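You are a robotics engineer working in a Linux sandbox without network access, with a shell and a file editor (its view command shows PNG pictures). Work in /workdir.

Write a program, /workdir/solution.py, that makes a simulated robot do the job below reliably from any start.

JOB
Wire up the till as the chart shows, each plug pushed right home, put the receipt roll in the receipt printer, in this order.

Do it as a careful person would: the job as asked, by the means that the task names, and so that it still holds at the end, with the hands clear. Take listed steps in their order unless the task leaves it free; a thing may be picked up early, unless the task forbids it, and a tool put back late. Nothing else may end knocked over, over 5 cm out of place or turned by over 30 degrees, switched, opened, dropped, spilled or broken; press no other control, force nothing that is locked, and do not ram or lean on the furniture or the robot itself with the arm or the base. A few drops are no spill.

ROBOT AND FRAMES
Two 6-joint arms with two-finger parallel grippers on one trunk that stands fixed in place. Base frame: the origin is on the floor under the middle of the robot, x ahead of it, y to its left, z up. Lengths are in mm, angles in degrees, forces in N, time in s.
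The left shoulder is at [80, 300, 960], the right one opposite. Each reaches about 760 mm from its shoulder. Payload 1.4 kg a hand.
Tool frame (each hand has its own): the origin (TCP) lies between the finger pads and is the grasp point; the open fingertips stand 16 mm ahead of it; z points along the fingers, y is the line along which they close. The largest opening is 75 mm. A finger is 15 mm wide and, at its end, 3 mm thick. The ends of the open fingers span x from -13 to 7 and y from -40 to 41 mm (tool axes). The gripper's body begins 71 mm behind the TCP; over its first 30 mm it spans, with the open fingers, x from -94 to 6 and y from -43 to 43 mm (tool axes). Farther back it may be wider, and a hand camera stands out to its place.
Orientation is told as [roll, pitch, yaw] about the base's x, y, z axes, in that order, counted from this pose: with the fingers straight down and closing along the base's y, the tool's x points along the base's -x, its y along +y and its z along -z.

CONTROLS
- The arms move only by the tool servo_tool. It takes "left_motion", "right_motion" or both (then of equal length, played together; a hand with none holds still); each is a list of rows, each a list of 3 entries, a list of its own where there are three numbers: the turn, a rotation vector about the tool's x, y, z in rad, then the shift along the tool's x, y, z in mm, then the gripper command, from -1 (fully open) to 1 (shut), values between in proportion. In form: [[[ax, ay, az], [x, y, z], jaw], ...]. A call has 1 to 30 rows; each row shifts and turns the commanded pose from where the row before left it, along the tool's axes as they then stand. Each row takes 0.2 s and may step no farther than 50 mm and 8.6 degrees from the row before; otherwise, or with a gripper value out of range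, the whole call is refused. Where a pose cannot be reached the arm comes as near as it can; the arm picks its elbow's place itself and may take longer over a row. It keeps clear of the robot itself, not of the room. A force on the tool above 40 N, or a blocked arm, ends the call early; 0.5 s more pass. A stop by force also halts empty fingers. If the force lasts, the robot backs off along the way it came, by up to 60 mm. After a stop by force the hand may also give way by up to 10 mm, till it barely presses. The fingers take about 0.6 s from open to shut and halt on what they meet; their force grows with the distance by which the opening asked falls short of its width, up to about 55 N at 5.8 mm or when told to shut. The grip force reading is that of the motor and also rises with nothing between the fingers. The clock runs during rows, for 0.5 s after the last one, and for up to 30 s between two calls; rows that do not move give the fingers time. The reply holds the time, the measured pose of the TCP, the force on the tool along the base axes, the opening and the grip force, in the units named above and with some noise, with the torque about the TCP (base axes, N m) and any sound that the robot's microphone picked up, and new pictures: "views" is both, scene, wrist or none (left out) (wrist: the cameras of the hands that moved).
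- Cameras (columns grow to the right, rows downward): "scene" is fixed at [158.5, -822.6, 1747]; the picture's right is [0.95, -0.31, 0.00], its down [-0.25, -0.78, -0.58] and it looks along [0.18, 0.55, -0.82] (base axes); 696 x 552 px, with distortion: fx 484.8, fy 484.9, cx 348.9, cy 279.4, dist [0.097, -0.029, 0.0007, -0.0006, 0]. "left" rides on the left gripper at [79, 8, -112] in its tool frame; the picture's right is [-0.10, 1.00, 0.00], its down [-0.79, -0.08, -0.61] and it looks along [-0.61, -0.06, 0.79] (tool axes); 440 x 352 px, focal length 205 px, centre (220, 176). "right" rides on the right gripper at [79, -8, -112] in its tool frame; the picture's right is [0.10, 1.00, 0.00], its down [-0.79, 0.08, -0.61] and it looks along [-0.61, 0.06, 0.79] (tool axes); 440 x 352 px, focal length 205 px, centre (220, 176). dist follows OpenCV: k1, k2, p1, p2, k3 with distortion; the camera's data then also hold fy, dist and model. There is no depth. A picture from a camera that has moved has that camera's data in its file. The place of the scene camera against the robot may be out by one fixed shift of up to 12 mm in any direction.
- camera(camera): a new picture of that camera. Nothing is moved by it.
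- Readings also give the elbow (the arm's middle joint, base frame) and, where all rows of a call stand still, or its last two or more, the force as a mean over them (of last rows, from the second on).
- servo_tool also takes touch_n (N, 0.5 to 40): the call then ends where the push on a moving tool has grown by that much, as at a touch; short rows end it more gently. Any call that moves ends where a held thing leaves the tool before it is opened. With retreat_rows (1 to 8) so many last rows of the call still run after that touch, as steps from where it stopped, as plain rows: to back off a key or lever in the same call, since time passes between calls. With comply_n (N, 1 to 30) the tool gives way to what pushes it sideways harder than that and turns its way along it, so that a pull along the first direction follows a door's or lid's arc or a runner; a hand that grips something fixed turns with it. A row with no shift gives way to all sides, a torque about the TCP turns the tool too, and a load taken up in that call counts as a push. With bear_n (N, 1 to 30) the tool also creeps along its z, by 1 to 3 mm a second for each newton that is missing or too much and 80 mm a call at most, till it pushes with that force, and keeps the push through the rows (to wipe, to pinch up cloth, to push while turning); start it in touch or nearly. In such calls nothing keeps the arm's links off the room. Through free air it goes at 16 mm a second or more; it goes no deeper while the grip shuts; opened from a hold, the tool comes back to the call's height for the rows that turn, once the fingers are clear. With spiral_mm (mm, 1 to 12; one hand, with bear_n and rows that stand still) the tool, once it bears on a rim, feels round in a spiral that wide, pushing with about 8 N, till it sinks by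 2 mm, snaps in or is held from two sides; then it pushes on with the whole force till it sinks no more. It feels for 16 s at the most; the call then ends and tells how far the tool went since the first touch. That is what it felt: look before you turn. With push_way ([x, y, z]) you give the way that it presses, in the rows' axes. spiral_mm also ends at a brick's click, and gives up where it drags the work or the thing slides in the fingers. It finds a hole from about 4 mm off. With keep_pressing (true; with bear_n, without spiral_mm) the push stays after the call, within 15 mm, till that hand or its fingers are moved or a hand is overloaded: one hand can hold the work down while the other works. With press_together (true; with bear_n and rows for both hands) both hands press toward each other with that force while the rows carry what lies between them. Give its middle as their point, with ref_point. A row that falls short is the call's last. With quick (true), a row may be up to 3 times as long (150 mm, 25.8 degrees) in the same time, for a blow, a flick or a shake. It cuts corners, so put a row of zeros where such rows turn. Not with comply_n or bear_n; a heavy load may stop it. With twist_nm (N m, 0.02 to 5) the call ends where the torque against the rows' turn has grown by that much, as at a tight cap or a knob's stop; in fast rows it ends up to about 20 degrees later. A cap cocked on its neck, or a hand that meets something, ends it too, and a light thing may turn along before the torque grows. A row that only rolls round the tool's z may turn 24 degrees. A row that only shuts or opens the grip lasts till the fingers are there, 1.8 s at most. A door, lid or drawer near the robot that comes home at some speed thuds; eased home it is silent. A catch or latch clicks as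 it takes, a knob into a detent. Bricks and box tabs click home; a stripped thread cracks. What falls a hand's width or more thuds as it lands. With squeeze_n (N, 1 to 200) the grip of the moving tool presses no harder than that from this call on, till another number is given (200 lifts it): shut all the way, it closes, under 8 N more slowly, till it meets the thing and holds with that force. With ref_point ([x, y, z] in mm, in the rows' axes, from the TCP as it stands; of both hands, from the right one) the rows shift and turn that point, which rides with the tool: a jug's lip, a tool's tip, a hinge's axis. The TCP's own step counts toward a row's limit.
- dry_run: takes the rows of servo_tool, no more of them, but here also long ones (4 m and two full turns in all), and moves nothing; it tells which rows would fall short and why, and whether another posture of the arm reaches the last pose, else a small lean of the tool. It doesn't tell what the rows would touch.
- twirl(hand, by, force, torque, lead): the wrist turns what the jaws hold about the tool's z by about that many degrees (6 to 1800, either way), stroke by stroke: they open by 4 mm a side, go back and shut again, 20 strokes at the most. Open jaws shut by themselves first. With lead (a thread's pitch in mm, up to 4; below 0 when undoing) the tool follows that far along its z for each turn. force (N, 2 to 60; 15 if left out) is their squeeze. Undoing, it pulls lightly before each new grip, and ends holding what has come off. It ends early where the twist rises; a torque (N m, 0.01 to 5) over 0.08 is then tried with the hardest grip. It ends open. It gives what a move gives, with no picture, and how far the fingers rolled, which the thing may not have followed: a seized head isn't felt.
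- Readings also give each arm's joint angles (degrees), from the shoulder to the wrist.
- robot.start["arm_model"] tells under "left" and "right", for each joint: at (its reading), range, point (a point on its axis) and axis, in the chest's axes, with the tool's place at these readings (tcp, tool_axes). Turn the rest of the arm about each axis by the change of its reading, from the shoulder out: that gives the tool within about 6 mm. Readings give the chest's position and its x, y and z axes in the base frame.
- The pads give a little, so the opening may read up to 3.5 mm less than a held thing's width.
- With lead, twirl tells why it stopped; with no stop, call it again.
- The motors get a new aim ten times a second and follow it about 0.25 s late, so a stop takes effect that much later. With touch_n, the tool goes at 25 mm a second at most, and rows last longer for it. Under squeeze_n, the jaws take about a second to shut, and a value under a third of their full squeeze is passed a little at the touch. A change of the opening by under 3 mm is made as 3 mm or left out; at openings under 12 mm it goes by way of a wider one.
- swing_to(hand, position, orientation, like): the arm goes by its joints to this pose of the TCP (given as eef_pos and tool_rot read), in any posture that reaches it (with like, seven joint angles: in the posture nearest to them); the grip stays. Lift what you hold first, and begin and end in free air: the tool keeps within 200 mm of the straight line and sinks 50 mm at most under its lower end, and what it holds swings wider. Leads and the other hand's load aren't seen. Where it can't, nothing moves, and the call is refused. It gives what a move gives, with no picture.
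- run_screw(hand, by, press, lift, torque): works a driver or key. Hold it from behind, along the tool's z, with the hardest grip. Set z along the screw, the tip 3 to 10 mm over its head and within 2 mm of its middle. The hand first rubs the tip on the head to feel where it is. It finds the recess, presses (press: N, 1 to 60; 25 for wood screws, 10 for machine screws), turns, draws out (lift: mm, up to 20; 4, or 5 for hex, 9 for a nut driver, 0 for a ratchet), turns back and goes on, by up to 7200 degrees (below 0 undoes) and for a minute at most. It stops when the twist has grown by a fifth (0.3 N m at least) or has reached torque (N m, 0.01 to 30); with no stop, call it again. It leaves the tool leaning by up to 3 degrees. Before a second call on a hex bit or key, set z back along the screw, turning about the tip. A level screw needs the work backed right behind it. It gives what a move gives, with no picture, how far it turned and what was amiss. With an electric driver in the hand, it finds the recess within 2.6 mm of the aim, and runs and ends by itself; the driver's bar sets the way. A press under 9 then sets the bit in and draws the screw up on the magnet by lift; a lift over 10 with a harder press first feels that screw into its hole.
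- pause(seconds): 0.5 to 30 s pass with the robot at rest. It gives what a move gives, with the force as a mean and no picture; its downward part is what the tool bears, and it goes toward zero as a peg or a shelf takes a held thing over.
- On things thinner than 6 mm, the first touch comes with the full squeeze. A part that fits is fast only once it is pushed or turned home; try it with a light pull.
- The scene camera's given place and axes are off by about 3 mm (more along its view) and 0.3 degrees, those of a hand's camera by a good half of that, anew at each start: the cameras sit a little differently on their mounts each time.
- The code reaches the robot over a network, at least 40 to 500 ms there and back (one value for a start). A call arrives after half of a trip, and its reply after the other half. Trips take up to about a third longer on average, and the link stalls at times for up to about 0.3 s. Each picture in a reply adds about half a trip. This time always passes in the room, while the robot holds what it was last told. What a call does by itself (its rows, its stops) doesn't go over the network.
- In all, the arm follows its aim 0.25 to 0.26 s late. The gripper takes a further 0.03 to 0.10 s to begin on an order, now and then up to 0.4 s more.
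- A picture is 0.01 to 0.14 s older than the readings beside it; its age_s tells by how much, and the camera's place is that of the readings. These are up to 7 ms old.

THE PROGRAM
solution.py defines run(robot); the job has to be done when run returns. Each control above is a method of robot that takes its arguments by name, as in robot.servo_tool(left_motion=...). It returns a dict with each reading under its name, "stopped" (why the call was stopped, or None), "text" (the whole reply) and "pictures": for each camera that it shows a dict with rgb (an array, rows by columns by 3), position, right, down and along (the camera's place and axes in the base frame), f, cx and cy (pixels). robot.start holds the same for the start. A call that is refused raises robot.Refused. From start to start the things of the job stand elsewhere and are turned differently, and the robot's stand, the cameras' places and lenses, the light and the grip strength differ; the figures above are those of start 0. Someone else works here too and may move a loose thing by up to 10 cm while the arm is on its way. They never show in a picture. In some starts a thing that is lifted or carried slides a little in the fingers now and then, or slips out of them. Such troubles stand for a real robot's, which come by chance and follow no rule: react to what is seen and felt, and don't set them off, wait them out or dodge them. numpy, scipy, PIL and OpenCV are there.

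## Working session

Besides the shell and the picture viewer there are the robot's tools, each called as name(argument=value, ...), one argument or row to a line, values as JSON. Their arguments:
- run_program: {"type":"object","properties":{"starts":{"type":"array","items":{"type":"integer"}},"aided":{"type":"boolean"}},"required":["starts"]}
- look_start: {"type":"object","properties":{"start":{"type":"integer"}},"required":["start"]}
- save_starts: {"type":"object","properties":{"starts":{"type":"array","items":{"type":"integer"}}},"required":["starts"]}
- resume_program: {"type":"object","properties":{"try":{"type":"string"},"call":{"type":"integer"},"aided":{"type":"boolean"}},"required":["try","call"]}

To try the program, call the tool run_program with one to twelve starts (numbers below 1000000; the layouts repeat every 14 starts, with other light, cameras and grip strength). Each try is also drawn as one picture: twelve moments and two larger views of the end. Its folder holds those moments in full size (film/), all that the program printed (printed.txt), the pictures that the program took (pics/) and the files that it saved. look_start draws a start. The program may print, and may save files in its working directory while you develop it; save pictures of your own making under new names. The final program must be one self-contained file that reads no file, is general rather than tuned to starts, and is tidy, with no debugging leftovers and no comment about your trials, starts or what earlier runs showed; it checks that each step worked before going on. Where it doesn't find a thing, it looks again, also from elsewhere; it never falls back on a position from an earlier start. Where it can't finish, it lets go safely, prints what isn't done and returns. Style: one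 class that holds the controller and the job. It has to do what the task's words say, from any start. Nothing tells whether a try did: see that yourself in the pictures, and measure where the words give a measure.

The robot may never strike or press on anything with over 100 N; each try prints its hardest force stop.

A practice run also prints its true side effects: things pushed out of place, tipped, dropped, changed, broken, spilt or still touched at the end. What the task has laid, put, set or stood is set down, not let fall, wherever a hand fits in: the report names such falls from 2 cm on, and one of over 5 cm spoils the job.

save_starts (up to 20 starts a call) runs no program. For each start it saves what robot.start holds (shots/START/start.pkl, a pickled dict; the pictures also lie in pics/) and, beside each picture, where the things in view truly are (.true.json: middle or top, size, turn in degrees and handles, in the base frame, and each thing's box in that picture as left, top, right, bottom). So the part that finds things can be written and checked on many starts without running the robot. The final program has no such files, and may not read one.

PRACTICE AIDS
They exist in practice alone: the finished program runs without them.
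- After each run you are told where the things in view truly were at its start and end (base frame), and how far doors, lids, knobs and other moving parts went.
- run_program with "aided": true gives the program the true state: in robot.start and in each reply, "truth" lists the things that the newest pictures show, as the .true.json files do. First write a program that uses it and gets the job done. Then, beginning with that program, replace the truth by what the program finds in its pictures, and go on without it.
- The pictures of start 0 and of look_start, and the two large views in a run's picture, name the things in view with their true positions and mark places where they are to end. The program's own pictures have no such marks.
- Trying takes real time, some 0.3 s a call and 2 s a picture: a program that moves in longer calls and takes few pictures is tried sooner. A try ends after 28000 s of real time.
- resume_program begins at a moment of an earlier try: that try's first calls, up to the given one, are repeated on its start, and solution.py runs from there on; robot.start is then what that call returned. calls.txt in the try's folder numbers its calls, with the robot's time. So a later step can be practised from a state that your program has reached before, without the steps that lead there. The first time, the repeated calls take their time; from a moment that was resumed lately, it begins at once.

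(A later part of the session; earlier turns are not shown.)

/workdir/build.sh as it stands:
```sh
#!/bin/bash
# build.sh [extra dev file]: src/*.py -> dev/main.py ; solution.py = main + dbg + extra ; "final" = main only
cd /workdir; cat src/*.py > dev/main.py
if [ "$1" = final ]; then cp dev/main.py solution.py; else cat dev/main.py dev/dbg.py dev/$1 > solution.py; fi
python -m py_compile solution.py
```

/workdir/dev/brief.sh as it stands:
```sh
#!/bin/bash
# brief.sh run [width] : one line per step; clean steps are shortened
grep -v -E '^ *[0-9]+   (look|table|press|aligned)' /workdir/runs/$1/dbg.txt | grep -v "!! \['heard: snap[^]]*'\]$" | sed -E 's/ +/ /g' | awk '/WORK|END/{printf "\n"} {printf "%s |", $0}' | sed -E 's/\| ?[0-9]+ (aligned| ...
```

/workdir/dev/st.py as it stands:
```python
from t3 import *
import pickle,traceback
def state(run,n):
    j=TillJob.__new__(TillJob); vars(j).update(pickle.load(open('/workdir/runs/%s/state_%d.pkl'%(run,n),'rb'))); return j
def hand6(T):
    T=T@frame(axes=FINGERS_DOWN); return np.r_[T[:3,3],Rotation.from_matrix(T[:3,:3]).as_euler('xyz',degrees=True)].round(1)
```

```bash
cd /workdir && ls dev runs shots/9 shots/9/pics; cat dev/dbg.py; cat dev/b2.sh dev/odd.sh; cat dev/p9.py
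```

```text
dev:
D.pkl
avg.py
b2.sh
ba.pkl
ba0.py
ba1.py
base.py
bay.py
bias.py
body.py
body2.py
body3.py
boxes.py
brief.sh
calls.py
common.py
dbg.py
dims.py
direct.py
ed.py
elb.py
est9.py
exp.py
fake.py
ff.py
fr.py
g9.py
gaps.py
gm.py
held.py
heldfit.py
hits.py
ins.sh
jump.py
kfit.py
kin.py
l9.py
lay.py
lay2.py
links.py
litter.py
main.py
meet.py
miss.py
multi.py
none.py
odd.sh
offs.py
ori.py
p9.py
pecks.py
pickfit.py
plug0.py
plug1.py
rollfit.py
rough.py
shares.py
show.py
sightb.py
sights.pkl
sightset.py
slab.py
slab2.py
slide.py
st.py
stiff.py
t1.py
t2.py
t3.py
t4.py
t5.py
t6.py
t7.py
tcpx.py
track0.py
trunk.pkl
trunk.py
trunkfit.py
walk.py
x9a.py
x_blue.py

runs:
002_start9
003_start2
004_start2
004_start4
004_start8
005_start2
006_start2
008_start8
009_start8
010_start8
011_start3
011_start8
012_start3
012_start8
013_start3
014_start3
014_start7
014_start8
015_start0
015_start1
015_start2
015_start3
015_start4
015_start5
015_start7
016_start0
016_start2
016_start3
016_start4
016_start5
017_start101
017_start104
017_start105
017_start106
017_start108
017_start109
017_start110
017_start111
018_start110
019_start101
019_start104
019_start108
019_start109
019_start110
019_start111
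019_start112
019_start113
019_start114
019_start116
020_start101
020_start104
020_start108
020_start109
020_start110
020_start112
020_start113
020_start114
021_start140
021_start141
021_start142
021_start143
021_start144
021_start145
021_start152
021_start153
022_start0
023_start154
023_start155
023_start156
023_start157
023_start158
023_start159
023_start160
023_start161
023_start162
023_start164
023_start165
023_start167
024_start168
024_start169
024_start173
024_start175
024_start176
024_start181
025_start9
026_start23
026_start9
027_start182
027_start183
027_start184
027_start185
027_start186
027_start187
027_start188
027_start189
027_start190
027_start192
027_start193
027_start194
028_start23
028_start37
028_start9
029_start23
029_start37
029_start51
029_start9

shots/9:
pics
start.pkl

shots/9/pics:
000_left.json
000_left.png
000_left.true.json
000_right.json
000_right.png
000_right.true.json
000_scene.json
000_scene.png
000_scene.true.json

# ======================================================== development only
import pickle as _pk, time as _time, traceback as _tb
np.set_printoptions(precision=1,suppress=True,linewidth=220)
_LOG=[]; _F=open('dbg.txt','a',buffering=1); _N=[0]
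def _s(a):
    if isinstance(a,(float,np.floating)): return '%.2f'%a
    if isinstance(a,np.ndarray): return '['+' '.join('%.1f'%x for x in a.ravel())+']'
    return str(a)
def say(*a): print('%4d'%_N[0],*map(_s,a),file=_F)
class Rec:
    def __init__(s,robot): s._r=robot; s.start=robot.start; s.Refused=robot.Refused; _LOG.append(('start',{},robot.start))
    def __getattr__(s,n):
        def f(**k):
            r=getattr(s._r,n)(**k); _N[0]+=1; _LOG.append((n,k,{a:b for a,b in r.items() if a!='pictures'}))
            extra=[l for l in r['text'].split('\n') if not l.startswith(('left_','right_','chest','time','stops so far','picture','{','left joints','right joints','head'))]
            if extra and n!='camera': say('!!',extra)
            return r
        return f
def pose6(T): return np.r_[T[:3,3],Rotation.from_matrix(T[:3,:3]).as_euler('xyz',degrees=True)].round(1)
def hand6(T): return pose6(T@frame(axes=FINGERS_DOWN))
def p3(T): return '(%.0f %.0f %.0f / %.0f)'%(*T[:3,3],heading(T))
def dump(): _pk.dump(_LOG,open('log.pkl','wb'))
def wrap(name,before=None,after=None):
    old=getattr(TillJob,name)
    def f(self,*a,**k):
        x=before(self,*a,**k) if before else None; r=old(self,*a,**k)
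        if after: after(self,r,x,*a,**k)
        return r
    setattr(TillJob,name,f)
def _after_look(self,v,before,arm,*a,**k):
    h=arm.held
    say('  look',arm.name[0],'marks',v.marks,hand6(v.hand),'corr',difference(v.hand,before)[:3],*(('held',_best[0],pose6(frame(axes=hand_axes(0,47))@self.in_hand(arm))) if h else ()))
    _LOG.append(('view',dict(arm=arm.name,n=_N[0],pose=v.pose,hand=v.hand,mount=v.mount,marks=v.marks,joints=arm.joints,width=arm.width,travel=arm.travel,till=self.till,nominal=arm.mount,table=v.table,
        fix=(self.fixes[-1].pose,self.fixes[-1].noise) if v.marks else None,held=h and (h.kind,h.in_camera,h.gripped),plugs=[(p.kind,p.pose,p.socket) for p in self.plugs],roll=self.roll and self.roll.pose),self.reply))
wrap('look',lambda s,arm,*a,**k:s.hand(arm),_after_look)
wrap('drive',lambda s,arm,*a,**k:(arm.joints,arm.aim),lambda s,r,x,arm,aims,*a,**k:_LOG.append(('drive',dict(n=_N[0],arm=arm.name,q0=x[0],a0=x[1],q=arm.joints,a=arm.aim,rows=len(aims)),None)))
def p4(T): return p3(T)+('R%.0f'%roll_of(T) if abs(roll_of(T))>3 else '')+('P%.0f'%np.degrees(-T[2,0]) if abs(T[2,0])>.06 else '')
def g4(g): return '(t%g l%.0f k%g r%g s%g u%g)'%tuple(g)
wrap('note_table',None,lambda s,*a:say('  table',*['%s%s%.1f%s'%(p.kind[0],p4(p.pose),p.share,'' if p.fresh else '?') for p in s.plugs if not p.socket],'roll',s.roll and p3(s.roll.pose)))
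_cur=[None]
wrap('attempt',lambda s,name,*a:_cur.__setitem__(0,name))
wrap('plan_shift',None,lambda s,r,*a:say('SHIFT',r and p3(r[2]),r and r[3]))
wrap('laying_way',None,lambda s,r,x,arm,so,place:r and say('LAY',p3(place),pose6(r[2]@s.in_hand(arm)).round().astype(int).tolist()[2:]))
def _state(s): _pk.dump({k:v for k,v in vars(s).items() if k not in('robot','reply')},open('state_%d.pkl'%_N[0],'wb'))
wrap('recover',lambda s,why:(_state(s),say('SETBACK',_cur[0],':',why,[a.width for a in s.arms])))
wrap('pick',lambda s,arm,plug,grip,**k:say('WORK',_cur[0],':',arm.name[0],plug.kind,p4(plug.pose),g4(grip)),lambda s,r,x,arm,thing,grip,**k:say('  picked w',arm.width,'prior',pose6(frame(axes=hand_axes(0,47))@s.in_hand(arm))))
_sock=[None]
def _nose(s,arm): return s.nose(arm)-SOCKETS[_sock[0]][1]
wrap('push_home',lambda s,arm,socket,*a:(_sock.__setitem__(0,socket),say('  aligned',_nose(s,arm))),lambda s,r,x,arm,socket,*a:say('HOME' if r else 'MISSED',socket))
wrap('press',None,lambda s,r,x,arm,goal,force:say('  press',int(force[0]),_nose(s,arm)) if arm.held and _sock[0] else 0)
_fo=fit_outline; _best=[0]
def best_fit(fits):
    r=max(fits,key=lambda f:f.share); _best[0]=r.share; return r
wrap('inspect',None,lambda s,r,x,plug,view:say('  out',plug.socket,r,_best[0]))
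def run(robot):
    j=TillJob(Rec(robot)); t=_time.time()
    try: (experiment if 'experiment' in globals() else TillJob.run)(j)
    except BaseException: say(_tb.format_exc()); raise
    finally: say('END',j.reply['time'],'real %.0f'%(_time.time()-t),'cpu %.0f'%_time.process_time(),{k:int(v) for k,v in j.setbacks.items() if v>=1}); dump()
wrap('check_bay',None,lambda s,r,x:say('BAY ok',_best[0]))
wrap('take_roll',lambda s:say('WORK roll',p3(s.roll.pose)),lambda s,r,x:say('  picked w',r.width))
_print=print
def print(*a,**k):
    if k or not str(a[0]).startswith('Setback'): _print(*a,**k)
#!/bin/bash
# b2.sh run [width] [first] [last]: brief.sh, shortened further
/workdir/dev/brief.sh $1 600 | sed -E 's/LAY \(([^)]*)\) \[[^]]*\]/LAY \1/g; s/SHIFT None None/NOSH/g; s/; the commanded pose[^]]*//g; s/ \(the readings are from after the stop\)//g; s/ l-?0 / /; s/ k0 / /; s/ r22 / /; s/ u0\)/)/; s/ [0-9]+ (SB|LAY|SHIFT|NOSH|!!)/ \1/g; s/stopped in row [0-9]+ \((left|right) hand\): //g; s/the arm was //g; s/hand on something //g; s/!! \[.([^]]*)\]/<\1>/g; s/heard: //g; s/the force on the tool passed its limit at//g; s/lies on another face than it seemed to/otherface/g; s/ \|$//; s/<(left|right) : row [0-9]+ \(row [0-9]+: the arm can.t take that pose[^>]*>/<posture>/g; s/( out inf [0-9.]+)+/ OUT/g' | grep -v '^$' | cut -c1-${2:-170} | sed -n "${3:-1},${4:-25}p"
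#!/bin/bash
# odd.sh run [width] [lines]: only the steps that were not clean
/workdir/dev/brief.sh $1 ${2:-190} | sed -E 's/LAY \(([^)]*)\) \[[^]]*\]/LAY \1/' | grep -v -E 'w1[0-9.]+ +([0-9]+ LAY [^A-Z]*)?HOME( [0-9]+ SHIFT [^A-Z]*)?( \|)? *$' | grep -v -E '^$|BAY ok [0-9.]+ \|$' | head -${3:-30}
from fake import *
j=job(9); a=j.arms[0]
for so in ('power supply','receipt printer','till POWER'):
  kind=SOCKETS[so][0]; P=lying(kind,-150,0,0)
  for tilt,slide in product((35,27,20,14,8),(-7,-10,-13)):
    g=Grip(tilt,0,0,22,slide,0); ih=clamped(grip_pose(kind,P,g),P); out=[]
    for pose in (seated(so),seated(so,-16),seated(so,-10,(0,25)),seated(so,-40,(0,5)),seated(so,-25,(0,12)),seated(so,-15,(0,35))):
        h=pose@inverse(ih); q=j.joints_for(a,h)
        cam=carry(j.till@h,CAMERA); out.append('%d/%d%s'%(*box_distance(cam,TRUNK[:,0],TRUNK[:,1]),'' if q is not None else 'X'))
    h=seated(so)@inverse(ih); q=j.joints_for(a,h)
    if so!='till POWER' or tilt<30: print(so[:6],tilt,slide,*out,'clear %.1f'%j.clearances(a,[h],breadth(kind,ih))[0],None if q is None else q.round(),j.seat_cost(a,so,kind,ih))
```

look_start(
  start=9,
)

```text
time: 0.0
left_eef_pos: [396.9, 300.6, 882.8]
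left_tool_rot: [-0.7, -0.2, -0.5]
left_force: [0.3, 0.5, 0.2]
left_moment: [0.0, 0.0, 0.0]
left_width: 74.9
left_finger_force: 0.0
left_joint angles: [-0.3, 26.7, 0.0, 93.8, 59.4, 89.3, -0.8]
left_elbow: [198.9, 300.9, 1196.1]
right_eef_pos: [396.7, -300.5, 882.5]
right_tool_rot: [0.8, -0.2, 0.3]
right_force: [-0.7, -0.4, -0.1]
right_moment: [0.07, 0.0, -0.03]
right_width: 74.9
right_finger_force: 0.2
right_joint angles: [-0.4, 26.6, 0.0, 93.9, 59.2, 89.2, -0.7]
right_elbow: [198.0, -301.0, 1196.1]
chest position: [-0.1, -0.1, 959.9]
chest axes: [[1.0, 0.0, 0.0], [0.0, 1.0, 0.0], [0.0, 0.0, 1.0]]
pictures: runs/030_start9/pics/000_scene.png, runs/030_start9/pics/000_right.png, runs/030_start9/pics/000_left.png
```

View /workdir/runs/030_start9/pics/000_scene.png

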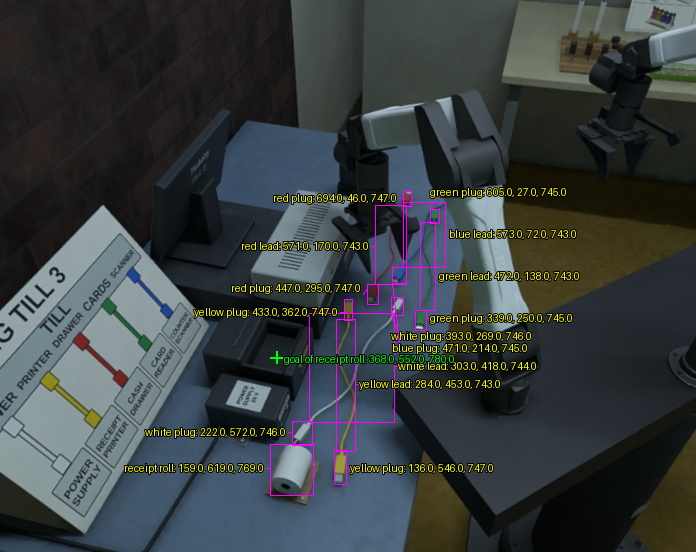

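```bash
cd /workdir && cat dev/fake.py; for r in 029_start23 029_start9; do echo == $r; dev/b2.sh $r 150 1 30; done
```

```text
"planning check without the simulator: true plug poses, nominal arms"
from t3 import *; import sys
def job(i):
    s=load(i); j=TillJob(SimpleNamespace(start=s)); j.rough=j.till=true_station(i)
    j.plugs=[SimpleNamespace(kind=c,pose=p,socket=None,share=1,fresh=True) for c,p in tplugs(i)]
    j.roll=SimpleNamespace(kind='roll',pose=frame((-45.8,325.3,29)))
    def follow(arm,poses,pace=30):
        for p in poses: arm.joints=j.joints_for(arm,p,arm.joints,1)
    j.follow=follow; j.drive=lambda *a,**k:True; j.review=lambda p:False; j.search=lambda f,*a:f()
    for a in j.arms: a.ready=True; a.opening=a.width=3; j.park(a)
    return j
def g4(g): return ('(t%g l%g k%g r%g s%g u%g)'%tuple(g)).replace('t43 ','').replace('l0 ','').replace('l-0 ','').replace('k0 ','').replace('r22 ','').replace('s-3 ','').replace('u0','').replace('()','')
def p3(T): return '%.0f,%.0f'%(*T[:2,3],)
if __name__=='__main__':
  for i in map(int,sys.argv[1:]):
    j=job(i); t=time.time(); out=[]
    def pick(arm,plug,grip,**k):
        j.turn_to(arm); h=grip_pose(plug.kind,plug.pose,grip); j.travel(arm,j.hover(h),130); j.follow(arm,[h]); arm.width=15; j.note_grip(arm,plug); out.append(arm.name[0]+g4(grip))
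    def plug_in(arm,so):
        p=arm.held; p.cant=0; j.travel(arm,j.stand_off(arm,so,j.in_hand(arm)),max(SOCKETS[so][1][2]+25,95),j.slack_pull(arm)); p.socket=so; p.pose=seated(so); arm.held=None
        e=j.loose_ends(p.kind); out.append(('>'+p3(e[0].pose) if e else '|') if so.startswith('till') or e else 'NOLAY')
    def lay_down(arm,places,roll): arm.held.pose=places[0]; arm.held=None; out.append('SHIFT'); j.follow(arm,[shifted(j.hand(arm),[0,0,50])])
    lw=j.laying_way
    def laying_way(arm,so,pl):
        r=lw(arm,so,pl)
        if r: P=r[2]@j.in_hand(arm); out.append('[z%.0f y%.0f]'%(P[2,3],heading(P)))
        return r
    j.laying_way=laying_way
    j.pick,j.plug_in,j.lay_down=pick,plug_in,lay_down; j.draw_back=lambda arm:j.follow(arm,[shifted(j.hand(arm),[-35,0,0])])
    for so in ORDER:
        try:
            for _ in range(4):
                if so in j.open_sockets(): j.work_on(so)
        except Setback as e:
            out.append('FAIL %s %s'%(so,e))
            for a in j.arms: a.held=None
        if len(sys.argv)==2: print(so,round(time.time()-t),*out,flush=True); out.clear()
    print(i,round(time.time()-t),*out)
== 029_start23
 20 printer : l yellow (-102 301 7/101) (t14 s-13) w15.0 LAY -135 -121 7/-75 HOME
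 48 PRINTER : l yellow (-101 -95 6/-50)  w15.0 HOME SHIFT (-137 -145 6/-40) 0
 74 power supply : l white (-187 -25 6/-40) (t0 s0) w12.0
 89 power supply : l white (-163 -136 6/-21) (t27 s-7) w12.2 LAY -110 -265 6/-75 HOME SHIFT (-70 -280 6/-71) 0
 117 power supply : l white (-98 -250 7/-71)R36 (t20 l34 s0 u7.15) SB the fingers missed
 131 power supply : l white (-91 -245 7/-74) (t20 s-7) w12.2 <blocked (outside)> <blocked (outside)> <blocked (outside)> !! ['blocked (outside)
 200 power supply : l white (-89 -207 6/-24) (t27 s-7) w12.2 HOME
 236 drawer : l red (-70 -448 5/-87) (t48.5 s-7) w15.0 LAY -110 -374 7/-75 HOME
 266 DRAWER : l red (-85 -413 7/-60)  w15.0 HOME SHIFT (-173 -381 6/-86) 0
 294 card reader : l green (-148 -411 6/-86) (t35 s0 u6.05) w16.2
 311 card reader : l green (-172 -387 5/-82)  w15.8 LAY -110 -414 6/-75 HOME
 338 card reader : l green (-98 -390 5/-69)  w15.8 HOME NOSH SHIFT (-195 -240 6/-161) 0 NOSH SHIFT (-195 -239 6/-159) 0
 370 scanner : l blue (-111 -179 6/81) (t0 k180 s0 u6.05) w16.0 <pop'> OUT SHIFT (-70 -267 6/20) 0
 405 CARDS : l green (-127 -117 6/50) (t20 k-20 s0 u6.05) w15.8
 421 CARDS : l green (-78 -248 6/0)  w15.8 HOME
 445 scanner : l blue (-160 -498 6/-112) (t48.5 k12 s-10) < 40 N> SB stopped ( 40 N
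 451 scanner : l blue (-160 -502 7/-115) (t48.5 l9 k12 r12 s-3) w15.7 LAY -150 -442 6/-75 <thud', 'the held thing left the tool> SB the blue slipped o
 466 scanner : l blue (-168 -464 6/-114) (t48.5 s-10) w15.7 LAY -135 -450 6/-75 HOME
 492 scanner : l blue (-16 -200 103/0) (t48.5 l-30 s-3) w18.9 <pop'> out 2.29 0.70 HOME out 2.20 1.00 out 2.12 1.00
 535 check : l red (-18 -100 103/0)  w15.0 M <pop'> HOME NOSH
 577 SCANNER : l blue (-16 -415 40/0) (t48.5 l-30 s-3) w19.0 <pop'> LAY -135 -450 6/-75 HOME
 627 scanner : l blue (-16 -200 103/0) (t48.5 l-30 s-3) w18.9 <pop'> HOME NOSH
 673 SCANNER : l blue (-16 -415 40/0) (t48.5 l-30 s-3) w18.7 <pop'> LAY -135 -450 6/-75 HOME
 721 scanner : l blue (-16 -200 103/0) (t48.5 l-30 s-7) w18.9 <pop'> HOME
 768 SCANNER : l blue (-117 -429 6/-17) (t43 k-12 s-10) w15.8 SB there is no free way
 783 SCANNER : l blue (-100 -442 6/-31) (t48.5 r12 s-3) w15.8 HOME
 825 roll (-46 324 31/-0) w57.0 843 BAY ok 0.93
 844 END 2444.10 real 1671 cpu 423 {'power supply': 3, 'card reader': 1, 'scanner': 3, 'SCANNER': 4, 'blue': 2}
== 029_start9
 20 printer : l yellow (-102 303 7/101) (t14 s-13) SB has moved
 22 printer : l yellow (-111 291 5/99) (t14 s-13) w14.9 LAY -135 -121 7/-75 HOME
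 52 PRINTER : l yellow (-101 -119 7/-60) (t43 r12 s-7) w14.9 HOME SHIFT (-140 -130 6/-46) 0
 79 power supply : l white (-165 -40 6/-16) (t20 s0) w12.0
 94 power supply : l white (-156 -117 6/-23) (t27 s-7) w12.0 LAY -110 -265 6/-75 HOME SHIFT (-151 -195 6/-85) 0
 121 power supply : l white (-101 -255 7/-85) (t20 s0 u7.15) w12.0 SHIFT (-193 -228 6/-112) 0
 137 power supply : l white (-143 -198 7/-82) (t0 s0 u7.15) w15.8 SHIFT (-159 -204 6/-108) 0
 153 power supply : l white (-184 -234 7/-108) (t20 k20 s0 u7.15) SB has moved
 155 power supply : l white (-193 -243 8/-106) (t20 s-13) w12.2 <blocked (outside)> M SB sits askew in the fingers
 198 power supply : l white (-142 -196 6/-40) (t20 s-10) SB lies tipped
 200 power supply : l white (-16 -0 103/0) (t43 s-7) w12.0 <pop'> LAY -135 -251 6/-75 HOME
 236 power supply : l white (-173 -190 6/-158) (t20 s-7) w12.0 <pop'> M SB sits askew in the fingers <pop'> out 2.98 0.71 OUT
 297 PRINTER : l yellow (-85 -170 7/-66) (t43 r12 s-3) SB is not where it was SHIFT (-151 -107 7/-102) 0
 305 PRINTER : l yellow (-101 -167 7/-72) (t20 s0 u7.7) SB has moved SHIFT (-149 -85 7/-73) 0
 307 PRINTER : l yellow (-99 -175 8/-73)P29 (t0 s0 u7.7) SB has moved
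 309 PRINTER : l yellow (-101 -169 6/-72) (t43 r12 s-3) w14.9 HOME SHIFT (-145 -157 6/-160) 0
 335 power supply : l white (-95 23 7/170) (t35 k180 s0 u7.15) w11.8 <pop'> OUT SHIFT (-141 13 7/66) 0
 358 printer : l yellow (-166 -47 7/66) (t20 k180 r12 s0 u7.7) w14.9
 375 printer : l yellow (-141 20 6/55) (t14 s-13) w14.9 <blocked> <blocked (outside)> <blocked (outside)> <blocked (outside)> !! ['stopped in row
 431 printer : l yellow (-138 15 6/32) (t14 k-12 s-13) w15.1 <blocked> <blocked> <blocked (outside)> <blocked (outside)> !! ['the arm w
 486 printer : l yellow (-134 8 6/39) (t14 r12 s-13) SB the fingers missed
 498 printer : l yellow (-16 -50 103/0) (t48.5 s-7) w15.1 <pop'> LAY -135 -301 7/-75 HOME SHIFT (-83 -20 7/52) 0
 533 printer : l yellow (-58 -80 7/52) (t35 l-10 r12 s0 u7.7) SB is not where it was
 537 printer : l yellow (-63 -310 6/-48) (t14 k12 s-13) SB otherface NOSH
 548 printer : l yellow (-16 -50 103/0) (t43 s-7) w14.9 <pop'> LAY -135 -301 7/-75 HOME
 582 printer : l yellow (-172 -329 7/-97)R23 (t14 l14 r12 s-10) SB lies tipped
 584 printer : l yellow (-178 -333 8/-96) (t14 r12 s-13) SB otherface NOSH
 596 printer : l yellow (-16 -50 103/0) (t48.5 s-3) w14.9 <pop'> LAY -135 -301 7/-75 HOME
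 629 printer : l yellow (-96 -317 7/-62) (t14 s-13) SB otherface SHIFT (-122 -322 7/-92) 145.00
 640 printer : r yellow (-97 -322 8/-62)R90 (t0 l-34 k160 r12 s0) SB is not where it was
```

```bash
cd /workdir && for r in 027_start182 027_start183 027_start185 027_start188; do echo == $r; dev/b2.sh $r 130 1 14; done
```

```text
== 027_start182
 SHIFT (-70 -0 7/-89) 0
 23 printer : l yellow (-33 -0 7/-89) (t35 l18 s0) w14.9
 39 printer : l yellow (-69 -5 7/-91) (t48.5 s-3) w15.0 LAY -135 -71 7/-75 HOME SHIFT (-133 -136 7/-88) 0
 72 PRINTER : r yellow (-108 -106 7/-58) (t20 s0 u7.7) w14.9
 86 PRINTER : r yellow (-134 -133 7/-88) (t43 k12 s-3) w15.1 HOME
 110 power supply : l white (-72 420 6/93) (t35 s-10) w12.0 LAY -166 1 6/-75 HOME
 140 POWER : r white (-175 16 6/-70) (t35 k12 s-7) w12.1 HOME
 163 drawer : r red (-68 -419 7/-85) (t48.5 s-10) w15.0 LAY -135 -411 7/-75 HOME
 192 DRAWER : r red (-153 -421 8/-82)  w15.0 HOME
 215 card reader : r green (-175 -549 6/-90)  w15.7 LAY -135 -556 6/-75 HOME
 244 CARDS : r green (-145 -553 6/-73)  w15.8 HOME SHIFT (-70 -456 6/-89) 0
 268 scanner : r blue (-24 -456 6/-89) (t0 l18 r12 s0) w17.2
 285 scanner : r blue (-69 -462 6/-91) (t48.5 k12 s-3) w15.8 LAY -135 -666 6/-75 HOME
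 315 SCANNER : r blue (-134 -659 6/-66)  w15.7 HOME
== 027_start183
 21 printer : l yellow (-86 61 7/-95)  w15.1 LAY -135 -71 7/-75 HOME
 51 PRINTER : r yellow (-111 -133 6/-60) (t43 r12 s-3) w15.1 HOME
 76 power supply : l white (-116 407 7/77)  w11.9 LAY -166 1 6/-75 HOME
 108 POWER : r white (-144 -19 6/-73) (t35 k12 s-7) w12.2 HOME
 132 drawer : r red (-68 -466 7/-93) (t48.5 k12 s-10) w15.1 LAY -135 -411 7/-75 <posture> HOME
 165 DRAWER : r red (-124 -422 7/-70)  w15.1 <posture> HOME
 190 card reader : r green (-188 -445 6/-89)  w15.8 LAY -135 -556 6/-75 <posture> HOME
 220 CARDS : r green (-146 -553 6/-73)  w15.8 <posture> HOME
 245 scanner : r blue (-41 -568 6/-92) (t43 k12 s-10) w15.8 LAY -135 -666 6/-75 HOME
 273 SCANNER : r blue (-136 -660 6/-66)  w15.8 <posture> HOME
 323 roll (-44 326 30/-1) w56.9 343 BAY ok 0.64
 344 END 946.90 real 589 cpu 58 {}
== 027_start185
 23 printer : l yellow (-139 371 7/100)  w15.1 LAY -135 -121 7/-75 HOME SHIFT (-70 -149 7/-60) 0
 54 PRINTER : r yellow (-106 -119 6/-60) (t35 s0 u7.7) w14.8
 68 PRINTER : r yellow (-71 -145 7/-69)  w15.1 M HOME SHIFT (-82 -231 6/-95) 0
 105 power supply : r white (-57 -231 8/-125) (t35 k200 s0 u7.15) SB lies tipped SHIFT (-85 -234 6/-93) 0
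 107 power supply : r white (-60 -234 9/-123)R21P7 (t20 l-18 k180 s0 u7.15) SB lies tipped SHIFT (-110 -236 6/-123) 0
 109 power supply : r white (-60 -236 9/-123)R40P6 (t35 l-34 k160 s0 u7.15) SB the fingers missed SHIFT (-85 -244 6/-110) 0
 122 power supply : r white (-60 -244 7/-110) (t20 l-10 k180 s0) w12.0
 136 power supply : l white (-84 -244 6/-113) (t43 l9 k12 r12 s1) w11.2 LAY -166 1 6/-75 <thud', 'the held thing left the tool> SB
 151 power supply : l white (-140 -209 7/-76) (t43 k12 s-3) SB lies tipped
 153 power supply : l white (-141 -206 9/-75)R-20 (t43 l-4 s-3) w12.2 LAY -166 1 6/-75 HOME
 184 POWER : l white (-85 42 6/-39) (t43 k12 r12 s-3) w12.2 HOME SHIFT (-70 -226 7/88) 0
 212 drawer : r red (-45 -196 7/88) (t35 l-18 s0) w16.1
 228 drawer : r red (-74 -223 7/89) (t48.5 k-12 s-10) w15.1 LAY -110 -424 7/-75 out 2.15 0.92 HOME
 271 DRAWER : r red (-100 -421 7/-69)  w15.1 HOME
== 027_start188
 SHIFT (-70 183 7/89) 0
 21 printer : l yellow (-35 213 6/89) (t20 l10 k180 s0) SB has moved
 24 printer : r yellow (-38 201 8/90) (t43 k-12 s-3) w15.1 LAY -166 -104 7/-75 M HOME SHIFT (-180 -130 7/-114) 0
 66 PRINTER : r yellow (-155 -130 7/-54) (t0 k180 s0 u7.7) SB has moved
 68 PRINTER : r yellow (-166 -125 8/-58) (t43 s-7) SB has moved
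 71 PRINTER : r yellow (-153 -137 10/-56) (t43 s1) w15.1 M M SB did not go into the PRINTER socket
 118 PRINTER : r yellow (-78 -86 7/-58) (t43 r12 s-3) w14.7 HOME
 147 power supply : l white (-99 287 7/93) (t35 k-12 s-7) w12.0 LAY -166 1 6/-75 HOME
 176 POWER : l white (-153 18 6/-59)  w12.0 HOME
 202 drawer : r red (-88 -153 6/93) (t48.5 k-12 s-10) w15.1 LAY -110 -424 7/-75 HOME
 233 DRAWER : r red (-96 -424 7/-68)  w15.1 HOME SHIFT (-173 -425 6/-90) 0
 256 card reader : r green (-148 -425 6/-90) (t20 s0 u6.05) w15.8
 271 card reader : r green (-175 -421 5/-93)  w15.9 LAY -135 -556 6/-75 HOME
 299 CARDS : r green (-149 -556 6/-74)  w15.9 HOME
```

```bash
cd /workdir && grep -E "table|WORK|HOME" runs/029_start23/dbg.txt | awk '$1>=460 && $1<790' | cut -c1-110 | head -40; for r in 028_start9 028_start23 028_start37; do echo == $r;  grep -E "table|WORK|HOME" runs/$r/dbg.txt | grep -o -E "^ *[0-9]+|b\([^)]*\)[RP0-9-]*|WORK.*|HOME.*" | tr '\n' ' ' | sed -E 's/ +/ /g' | cut -c1-900; echo; done
```

```text
 466   table b(-45 -558 5 / -103)1.0 b(-168 -464 6 / -114)1.0 roll (-46 324 31 / -0)
 466 WORK scanner : l blue (-168 -464 6 / -114) (t48.5 l0 k0 r22 s-10 u0)
 492 HOME till SCANNER
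 492 WORK scanner : l blue (-16 -200 103 / 0) (t48.5 l-30 k0 r22 s-3 u0)
 519 HOME scanner
 535 WORK check : l red (-18 -100 103 / 0) (t43 l0 k0 r22 s-3 u0)
 569 HOME till DRAWER
 577   table b(-71 -483 6 / -172)0.9 roll (-46 324 31 / -0)
 577 WORK till SCANNER : l blue (-16 -415 40 / 0) (t48.5 l-30 k0 r22 s-3 u0)
 609 HOME till SCANNER
 627 WORK scanner : l blue (-16 -200 103 / 0) (t48.5 l-30 k0 r22 s-3 u0)
 655 HOME scanner
 673   table b(-42 -471 6 / 7)0.9 roll (-46 324 31 / -0)
 673 WORK till SCANNER : l blue (-16 -415 40 / 0) (t48.5 l-30 k0 r22 s-3 u0)
 703 HOME till SCANNER
 721 WORK scanner : l blue (-16 -200 103 / 0) (t48.5 l-30 k0 r22 s-7 u0)
 750 HOME scanner
 768   table b(-117 -429 6 / -17)1.0 roll (-46 324 31 / -0)
 768 WORK till SCANNER : l blue (-117 -429 6 / -17) (t43 l0 k-12 r22 s-10 u0)
 783   table b(-100 -442 6 / -31)1.0 roll (-46 324 31 / -0)
 783 WORK till SCANNER : l blue (-100 -442 6 / -31) (t48.5 l0 k0 r12 s-3 u0)
== 028_start9
 16 18 b(-110 -183 5 / 80)1 20 b(-110 -180 6 / 78)1 b(-177 -523 5 / -100)1 20 WORK scanner : l blue (-110 -180 6 / 78) (t20 l0 k180 r22 s0 u0) 35 b(-132 -174 6 / 65)1 b(-177 -523 5 / -100)0 35 WORK scanner : l blue (-132 -174 6 / 65) (t20 l0 k180 r22 s0 u0) 50 b(-132 -174 6 / 66)1 b(-177 -523 5 / -100)0 50 WORK scanner : l blue (-132 -174 6 / 66) (t20 l0 k180 r22 s0 u0) 65 b(-135 -173 6 / 67)1 b(-177 -523 5 / -100)0 65 WORK scanner : l blue (-135 -173 6 / 67) (t0 l10 k180 r22 s0 u0) 81 b(-106 -138 6 / 48)1 b(-177 -523 5 / -100)0 81 WORK scanner : l blue (-106 -138 6 / 48) (t43 l0 k-12 r12 s-3 u0) 110 HOME till SCANNER 110 WORK scanner : l blue (-16 -200 103 / 0) (t48.5 l-30 k0 r22 s-7 u0) 175 b(-131 -418 6 / -44)R851 b(-84 -374 7 / -57)R841 177 b(-86 -371 8 / -57)R891 179 b(-86 -371 8 / -56)R-901 181 b(-86 -372 8 / -56)R901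 183 b(-86 -371 8 / -57)R901 

== 028_start23
 16 18 b(-110 -183 5 / 79)1 20 b(-110 -180 6 / 79)1 b(-177 -523 6 / -101)1 20 WORK scanner : l blue (-110 -180 6 / 79) (t20 l0 k180 r22 s0 u0) 36 b(-133 -177 6 / 56)1 b(-177 -523 6 / -101)0 36 WORK scanner : l blue (-133 -177 6 / 56) (t0 l0 k180 r22 s0 u0) 52 b(-107 -144 6 / 39)1 b(-177 -523 6 / -101)0 52 WORK scanner : l blue (-107 -144 6 / 39) (t43 l0 k-12 r22 s-3 u0) 81 HOME till SCANNER 81 WORK scanner : l blue (-16 -200 103 / 0) (t48.5 l-30 k0 r22 s-3 u0) 110 HOME scanner 112 b(-119 -423 6 / -41)1 112 WORK till SCANNER : l blue (-119 -423 6 / -41) (t43 l0 k0 r22 s-7 u0) 134 HOME till SCANNER 

== 028_start37
 16 18 b(-110 -183 5 / 80)1 20 b(-110 -180 6 / 79)1 b(-178 -523 6 / -100)1 20 WORK scanner : l blue (-110 -180 6 / 79) (t20 l0 k180 r22 s0 u0) 22 WORK scanner : l blue (-111 -183 7 / 79)P-10 (t20 l0 k180 r22 s0 u0) 37 b(-135 -178 6 / 64)1 b(-178 -523 6 / -100)0 37 WORK scanner : l blue (-135 -178 6 / 64) (t0 l0 k180 r22 s0 u0) 55 b(-111 -146 6 / 43)1 b(-178 -523 6 / -100)0 55 WORK scanner : l blue (-111 -146 6 / 43) (t43 l0 k-12 r22 s-3 u0) 82 HOME till SCANNER 82 WORK scanner : l blue (-16 -200 103 / 0) (t48.5 l-30 k0 r22 s-3 u0) 92 WORK scanner : l blue (-16 -200 103 / 0) (t48.5 l-30 k0 r22 s-7 u0) 120 HOME scanner 122 b(-121 -428 5 / -52)1 122 WORK till SCANNER : l blue (-121 -428 5 / -52) (t43 l0 k0 r22 s-7 u0) 146 HOME till SCANNER 
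```

```bash
cd /workdir && for r in 029_start51 029_start37; do echo == $r; dev/b2.sh $r 140 1 24; done; grep -n "thud" runs/029_start{9,51}/dbg.txt | cut -c1-120 | head
```

```text
== 029_start51
 20 printer : l yellow (-105 300 7/101) (t14 s-13) w15.0 LAY -135 -121 7/-75 <blocked> <blocked> <blocked (outside)> <blocked (outside)> !! 
 71 PRINTER : l yellow (-110 -122 6/-63) (t43 k-12 s-3) w15.2 HOME NOSH SHIFT (-195 11 6/-118) 0 NOSH SHIFT (-195 9 6/-117) 0
 98 power supply : l white (-178 9 6/-87) (t0 k160 s0) w12.0
 112 power supply : l white (-198 7 7/-110) (t27 s-7) < 40 N> SB stopped ( 40 N
 122 power supply : l white (-201 4 5/-113) (t27 s-7) SB the fingers missed
 134 power supply : l white (-200 4 7/-106) (t20 s-10) w12.0 LAY -110 -265 6/-75 M SB sits askew in the fingers
 170 power supply : l white (-74 -216 6/-1) (t27 k-12 s-7) w12.0 LAY -110 -265 6/-75 <blocked> <blocked> HOME
 201 power supply : l white (-16 -0 103/0) (t43 s-10) w12.0 <pop'> LAY -110 -265 6/-75 HOME
 241 power supply : l white (-109 -239 7/-70) (t27 r12 s-7) w12.0 <pop'> <blocked> <blocked> M <left : row 3 (row 3: the arm would meet the 
 319 POWER : l white (-119 75 7/-85)  w12.0 M M M M M M SB did not go into the POWER socket SHIFT (-195 27 6/-107) 0
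 424 POWER : l white (-190 27 6/-77) (t0 k-20 s0) w12.0 SHIFT (-195 -1 6/-92) 0
 438 POWER : l white (-197 29 7/-92) (t0 r12 s0 u7.15) w12.0 SHIFT (-195 11 6/-118) 0
 452 POWER : l white (-189 11 6/-88) (t0 s0 u7.15) w12.0 SHIFT (-195 20 6/-119) 0
 466 POWER : l white (-194 20 7/-89) (t0 k160 r12 s0) w12.0 SHIFT (-195 24 6/-118) 0
 481 POWER : l white (-192 24 7/-88) (t0 r12 s0 u7.15) w12.0 SHIFT (-195 236 6/119) 0
 495 POWER : l white (-194 26 7/89) (t0 k180 s0 u7.15) w12.0 <left : row 6 (row 6: the arm would meet the robot's body; short by 29.0 mm and
 507 POWER : l white (-126 114 7/-141) (t0 k180 s0) <thud'> SB the white slipped out of the fingers SHIFT (-195 21 6/-122) 0
 512 POWER : l white (-199 21 7/148) (t0 l18 k200 s0) w12.0 SHIFT (-195 5 6/-92) 0
 526 POWER : l white (-186 5 7/-62) (t0 l-10 s0) w12.0 SHIFT (-195 4 6/-119) 0
 540 POWER : l white (-181 4 7/-59) (t0 s0 u7.15) SB lies tipped SHIFT (-195 3 6/-119) 0
 542 POWER : l white (-184 3 7/-59)R21 (t0 l18 k20 s0 u7.15) SB lies tipped
 544 POWER : l white (-16 235 30/0) (t35 s-3) w12.0 <left : row 3 (row 3: the arm would meet the robot's body; short by 6.0 mm and 1.0 degre
 583 POWER : l white (-181 5 8/-61)R-23 (t0 l-18 s0) SB is not where it was SHIFT (-195 4 6/-91) 0
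 587 POWER : l white (-181 4 7/-61) (t0 s0) SB lies tipped SHIFT (-195 5 6/-90) 0
== 029_start37
 20 printer : l yellow (-108 288 7/100) (t14 s-13) w15.0 LAY -135 -121 7/-75 HOME
 51 PRINTER : l yellow (-135 -128 6/-73) (t43 k12 s-3) w15.0 HOME NOSH SHIFT (-195 18 6/-104) 0 NOSH SHIFT (-195 17 6/-101) 0
 76 power supply : l white (-153 17 6/-71) (t0 s0) w12.0
 90 power supply : l white (-193 18 6/-97) (t27 k-12 s-7) w12.0 LAY -110 -265 6/-75 HOME SHIFT (-108 -270 6/-66) 0
 119 power supply : l white (-133 -210 7/-66) (t20 k20 s0 u7.15) w12.0 SHIFT (-134 -229 6/-76) 0
 135 power supply : l white (-109 -259 8/-76) (t35 r12 s0 u7.15) SB lies tipped
 137 power supply : l white (-109 -258 10/-76)R-24 (t27 l-15 k12 r12 s-7) w12.0 <pop'> HOME OUT
 183 POWER : l white (-131 80 7/-96) (t43 k12 s-3) SB lies tipped
 185 POWER : l white (-130 79 10/-96)R28P6 (t35 l12 r12 s-3) < 40 N> SB stopped ( 40 N
 196 POWER : l white (-131 73 8/-96)R32 (t0 l10 r12 s0) w12.0 <pop'> OUT out 2.29 1.00
 226 printer : l yellow (-79 93 7/26) (t14 r12 s-13) w15.0 HOME SHIFT (-195 22 6/-123) 0
 253 POWER : l white (-123 82 6/-123) (t0 k180 s0) w12.0 <pop'> <pop'> <pop'> SHIFT (-195 2 6/-143) 0
 275 POWER : l white (-108 2 7/-143) (t35 k180 s0) <thud'> SB has moved OUT SHIFT (-123 -100 7/-54) 0
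 297 printer : l yellow (-123 -100 7/-24)R27 (t20 l18 s0) w15.0
 311 printer : l yellow (-119 -94 7/-42) (t14 s-13) SB lies tipped
 313 printer : l yellow (-127 -136 6/4) (t14 s-13) w15.0 LAY -135 -121 7/-75 <blocked (outside)> <blocked (outside)> <blocked (outside)> !! 
 372 printer : l yellow (-83 -47 7/-24) (t14 s-13) SB lies tipped
 374 printer : l yellow (-83 -49 9/-23)R51 (t14 l35 s-13) w15.0 LAY -135 -121 7/-75 <blocked> M <blocked> M <blocked> M HOME SHIFT (-111 -13
 452 PRINTER : l yellow (-86 -132 7/-60) (t20 s0 u7.7) SB the fingers missed
 467 PRINTER : l yellow (-97 -115 7/-58)  SB lies tipped
 469 PRINTER : l yellow (-97 -117 9/-58)R21 (t43 l12 s-3) < 40 N> w14.7 HOME SHIFT (-195 -259 6/-157) 0
 495 power supply : l white (-95 -229 7/173)R-25 (t20 l26 k180 s0) SB lies tipped SHIFT (-195 -259 6/-155) 0
 497 power supply : l white (-95 -229 11/175)R-42 (t20 l18 k180 r12 s0) SB lies tipped SHIFT (-189 -259 6/-156) 0
 499 power supply : l white (-89 -229 11/174)R41 (t35 l-34 k180 s0) SB lies tipped SHIFT (-190 -259 6/-158) 0
runs/029_start9/dbg.txt:641: 956 !! ['heard: pop, thud']
runs/029_start9/dbg.txt:691:1021 !! ['heard: thud']
runs/029_start51/dbg.txt:329: 508 !! ['heard: thud']
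runs/029_start51/dbg.txt:551: 782 !! ['heard: thud']
runs/029_start51/dbg.txt:574: 812 !! ['heard: thud']
runs/029_start51/dbg.txt:578: 815 !! ['heard: thud']
runs/029_start51/dbg.txt:1043:1486 !! ['heard: thud, thud, thud']
runs/029_start51/dbg.txt:1044:1487 !! ['heard: thud, thud, thud']
```

```bash
cd /workdir && for r in 029_start9 029_start23 029_start37 029_start51; do grep -E " table " runs/$r/dbg.txt | awk '$1<100' | sed -n '3p;$p' | cut -c1-330; grep -E " table " runs/$r/dbg.txt | awk '$1>60 && $1<110' | head -1 | grep -o -E "w\([^)]*\)[^ ]*" | tr '\n' ' '; echo; done; ls runs/029_start51/film | head -20; cat dev/show.py
```

```text
  20   table r(-69 -108 7 / 89)1.0 r(-71 -458 6 / -88)1.0 g(-147 -410 5 / -84)1.0 b(-110 -180 5 / 78)1.0 b(-177 -523 6 / -100)1.0 y(-32 -46 6 / -76)0.9 g(-178 -64 5 / 95)0.9 w(-126 -87 7 / -101)0.9 y(-102 303 7 / 101)0.8 w(-31 250 6 / 73)0.8 roll (-37 341 31 / 0)
  94   table r(-69 -461 5 / -88)1.0 g(-187 -64 5 / 95)1.0 b(-109 -181 5 / 78)1.0 w(-156 -117 6 / -23)1.0 g(-147 -410 6 / -84)1.0 r(-69 -108 7 / 89)0.7? b(-177 -523 6 / -100)0.7? roll (-47 324 32 / -1)
w(-165 -40 6 / -16)0.8? 
  20   table r(-70 -108 7 / 90)1.0 r(-71 -458 7 / -89)1.0 g(-148 -410 5 / -84)1.0 b(-110 -180 6 / 79)1.0 b(-178 -523 6 / -101)1.0 g(-178 -63 5 / 95)0.9 y(-32 -47 6 / -77)0.9 w(-126 -87 7 / -100)0.9 w(-33 248 6 / 75)0.9 y(-102 301 7 / 101)0.8 roll (-36 339 31 / -0)
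  89   table r(-70 -461 5 / -89)1.0 g(-182 -64 6 / 94)1.0 w(-163 -136 6 / -21)1.0 g(-148 -411 6 / -86)1.0 b(-110 -180 6 / 79)1.0 r(-70 -108 7 / 90)0.7? b(-178 -523 6 / -101)0.7? roll (-46 324 31 / -0)
w(-188 -25 6 / -41)0.8? 
  20   table r(-70 -108 7 / 90)1.0 r(-71 -458 6 / -89)1.0 g(-148 -410 5 / -84)1.0 b(-110 -180 5 / 79)1.0 b(-177 -523 6 / -100)1.0 w(-126 -88 6 / -101)0.9 y(-32 -47 6 / -79)0.9 g(-178 -64 5 / 95)0.9 w(-32 250 5 / 75)0.8 y(-108 288 7 / 100)0.8 roll (-43 326 31 / -1)
  90   table w(-193 18 6 / -97)1.0 g(-178 -64 5 / 95)1.0 b(-109 -183 5 / 80)0.9 r(-68 -112 6 / 90)0.9 w(-27 278 7 / 16)0.7? r(-71 -458 6 / -89)0.7? g(-148 -410 5 / -84)0.7? b(-177 -523 6 / -100)0.7? roll (-45 323 30 / -1)
w(-27 278 7 / 16)0.8 w(-155 18 7 / -74)R260.5? 
  20   table r(-70 -108 7 / 90)1.0 r(-71 -458 6 / -89)1.0 g(-148 -410 6 / -85)1.0 b(-110 -180 6 / 79)1.0 b(-177 -522 6 / -101)1.0 g(-178 -63 5 / 95)0.9 y(-33 -47 6 / -78)0.9 w(-126 -88 6 / -100)0.9 y(-105 300 7 / 101)0.8 w(-32 248 7 / 72)0.8 roll (-39 338 31 / 0)
  98   table g(-178 -64 5 / 94)1.0 w(-178 9 6 / -87)1.0 b(-110 -182 5 / 79)0.9 r(-69 -112 6 / 90)0.9 w(-28 277 6 / 16)0.8 r(-70 -461 6 / -89)0.8? g(-148 -410 6 / -85)0.8? b(-177 -522 6 / -101)0.7? roll (-47 323 30 / -1)
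w(-180 11 7 / -88)0.9 w(-32 248 7 / 72)0.7? 
00_0s.png
01_87s.png
02_242s.png
03_498s.png
04_852s.png
05_1167s.png
06_1818s.png
07_2501s.png
08_3074s.png
09_3589s.png
10_4413s.png
11_5149s.png
import sys; sys.path.insert(0,'/workdir/dev')
from common import *
run=sys.argv[1]; ns=[int(a) for a in sys.argv[2].split(',')]
z=float(sys.argv[3]) if len(sys.argv)>3 else 1
box=tuple(int(a) for a in sys.argv[4].split(',')) if len(sys.argv)>4 else (0,0,440,352)
V=views(run); ks=sorted(V)
ims=[]
for n in ns:
    k=min(ks,key=lambda a:abs(a-n)); ims.append(crop(V[k][1]['rgb'],box,z,1.2,k))
save('show',grid(ims,max(1,int(1400//ims[0].shape[1]))if len(ims)>1 else 1))
```

```bash
cd /workdir/dev && cp main.py /tmp/main_old.py && cd .. && ./build.sh none.py && cd dev && OMP_NUM_THREADS=1 python p9.py | cut -c1-150; cat hits.py | head -30
```

```text
power  35 -7 39/130 22/108 27/113 5/90 15/101 28/109 clear 11.5 [-59.  15. 146. -15.  82. -12.] None
power  35 -10 37/127 20/106 25/111 3/88 13/99 27/107 clear 14.5 [-60.  14. 147. -16.  82. -12.] None
power  35 -13 35/125 17/104 23/108 0/85 11/96 25/104 clear 17.5 [-60.  14. 148. -16.  82. -12.] None
power  27 -7 46/138 28/116 41/121 13/97 25/108 46/117 clear 8.0 [-58.  17. 138.  -2.  84. -12.] None
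power  27 -10 44/135 26/113 40/119 11/94 23/106 45/114 clear 11.0 [-58.  17. 139.  -2.  84. -12.] None
power  27 -13 42/132 24/111 38/116 9/92 22/104 43/112 clear 14.0 [-58.  16. 140.  -2.  84. -12.] None
power  20 -7 55/147 38/125 56/130 27/104 40/117 62/125 clear 5.1 [-57.  21. 130.   9.  86. -12.] None
power  20 -10 53/144 37/122 55/127 26/102 38/114 61/123 clear 8.1 [-57.  20. 131.   9.  86. -12.] None
power  20 -13 51/141 35/119 54/125 25/100 37/112 59/120 clear 10.4 [-57.  20. 132.   9.  86. -12.] None
power  14 -7 66/156 50/133 70/139 41/113 53/125 75/134 clear 2.8 [-57.  25. 124.  18.  87. -11.] None
power  14 -10 64/153 48/131 68/136 39/110 51/123 74/132 clear 3.9 [-57.  24. 124.  18.  87. -11.] None
power  14 -13 62/150 47/128 67/133 38/108 50/120 73/129 clear 6.2 [-57.  24. 125.  17.  87. -11.] 3.285390616917052
power  8 -7 78/166 63/143 83/149 54/122 66/135 89/144 clear 0.8 [-56.  29. 117.  27.  88. -11.] None
power  8 -10 76/163 61/141 82/146 53/119 65/133 88/141 clear 0.8 [-56.  28. 117.  26.  88. -11.] None
power  8 -13 74/161 59/138 80/143 52/117 64/130 86/139 clear 2.5 [-56.  28. 118.  26.  88. -11.] None
receip 35 -7 56/122 36/96 44/102 19/75 30/88 46/97 clear 11.5 [-36.  12. 147. -14.  95.   7.] None
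receip 35 -10 54/119 34/93 42/99 17/73 28/86 44/94 clear 14.5 [-36.  11. 148. -14.  95.   7.] None
receip 35 -13 52/116 32/91 40/96 15/71 26/83 42/92 clear 17.5 [-36.  11. 149. -14.  95.   7.] None
receip 27 -7 63/130 44/104 59/110 30/83 42/96 63/105 clear 7.0 [-37.  15. 139.  -0.  94.   7.] None
receip 27 -10 61/128 42/102 57/107 28/80 41/94 61/103 clear 9.9 [-37.  14. 140.  -0.  94.   7.] None
receip 27 -13 59/125 40/99 55/104 26/78 39/91 60/100 clear 12.8 [-37.  13. 140.  -0.  94.   7.] None
receip 20 -7 74/140 56/114 73/119 44/92 57/105 78/114 clear 2.6 [-38.  18. 131.  11.  93.   7.] None
receip 20 -10 72/137 54/111 72/116 43/89 55/103 77/112 clear 5.6 [-37.  18. 132.  11.  93.   7.] 3.87544579391378
receip 20 -13 70/134 52/108 70/114 41/86 54/100 76/109 clear 8.6 [-37.  17. 133.  10.  93.   7.] 0.8754457939137623
receip 14 -7 85/149 67/123 86/128 57/101 70/114 92/124 clear -0.6 [-38.  22. 124.  20.  92.   7.] None
receip 14 -10 83/146 66/120 85/126 56/98 68/112 90/121 clear 2.4 [-38.  22. 125.  19.  92.   7.] None
receip 14 -13 81/144 64/117 84/123 54/95 67/109 89/118 clear 5.4 [-38.  21. 126.  19.  92.   7.] 4.141958576502855
receip 8 -7 97/160 80/133 100/139 71/111 83/125 105/134 clear -3.6 [-38.  27. 117.  28.  91.   7.] None
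receip 8 -10 95/157 78/130 98/136 69/108 82/122 104/131 clear -0.6 [-38.  26. 118.  28.  91.   7.] None
receip 8 -13 93/154 77/128 97/133 68/105 80/119 102/129 clear 2.4 [-38.  26. 119.  28.  91.   7.] None
till P 27 -7 171/210 155/192 172/196 143/175 156/185 175/193 clear 6.3 [-14.  13. 121.  22. 104.  28.] 3.18309938044197
till P 27 -10 169/207 154/190 170/194 142/173 154/183 174/190 clear 9.0 [-14.  13. 122.  22. 104.  29.] 0.46719142280046455
till P 27 -13 167/205 152/188 169/192 140/171 153/181 172/188 clear 11.9 [-13.  12. 122.  22. 104.  29.] 0.0
till P 20 -7 184/217 169/199 187/203 158/182 170/193 190/200 clear 0.5 [-16.  18. 114.  31. 100.  28.] None
till P 20 -10 182/214 167/197 185/201 156/180 169/190 189/197 clear 3.2 [-15.  17. 114.  31. 100.  28.] None
till P 20 -13 181/212 165/195 183/199 154/178 167/188 187/195 clear 6.2 [-15.  17. 115.  31. 100.  28.] 3.318344126490591
till P 14 -7 196/224 181/206 199/210 170/189 183/200 203/207 clear -2.5 [-17.  22. 107.  38.  97.  27.] None
till P 14 -10 194/221 179/204 198/208 169/187 181/197 201/205 clear -1.1 [-17.  22. 108.  38.  97.  27.] None
till P 14 -13 192/219 178/202 196/206 167/185 179/195 200/202 clear 1.9 [-17.  21. 108.  38.  97.  28.] None
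till P 8 -7 208/231 194/214 212/218 183/197 196/207 216/215 clear -5.3 [-18.  27. 100.  46.  94.  26.] None
till P 8 -10 207/229 192/212 211/216 182/195 194/205 215/212 clear -5.1 [-18.  26. 101.  46.  94.  27.] None
till P 8 -13 205/227 190/210 209/214 180/193 193/203 213/210 clear -2.1 [-18.  26. 102.  45.  94.  27.] None
from st import *
import sys,re
for run in sys.argv[1:]:
    T=true_station(int(run.split('start')[1])); L=loadrun(run); n=0; k=0
    j=TillJob(SimpleNamespace(start=L[0][2]))
    for e in L:
        if e[0] in('servo_tool','swing_to','camera'):
            n+=1; r=e[2]; t=r['text']
            if 'passed its limit' in t or "robot's body" in t:
                arm='left' if 'left_motion' in e[1] else 'right'; h=tool_reading(r,arm); cam=carry(h,CAMERA)
                why=re.search(r"passed its limit at \d+|short by [^)]*|on the robot's body",t)[0]
                print(run[-7:],n,why,'hand',hand6(inverse(T)@h).round().astype(int),'cam',cam.round().astype(int),'d',box_distance(cam,(-80,-420,790),(160,420,850)).round(),box_distance(cam,(-80,-345,0),(105,345,1000)).round(),'F',np.round(r[arm+'_force']).astype(int),'el',round(r[arm+'_joint angles'][3])); k+=1
                if k>7: break
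```

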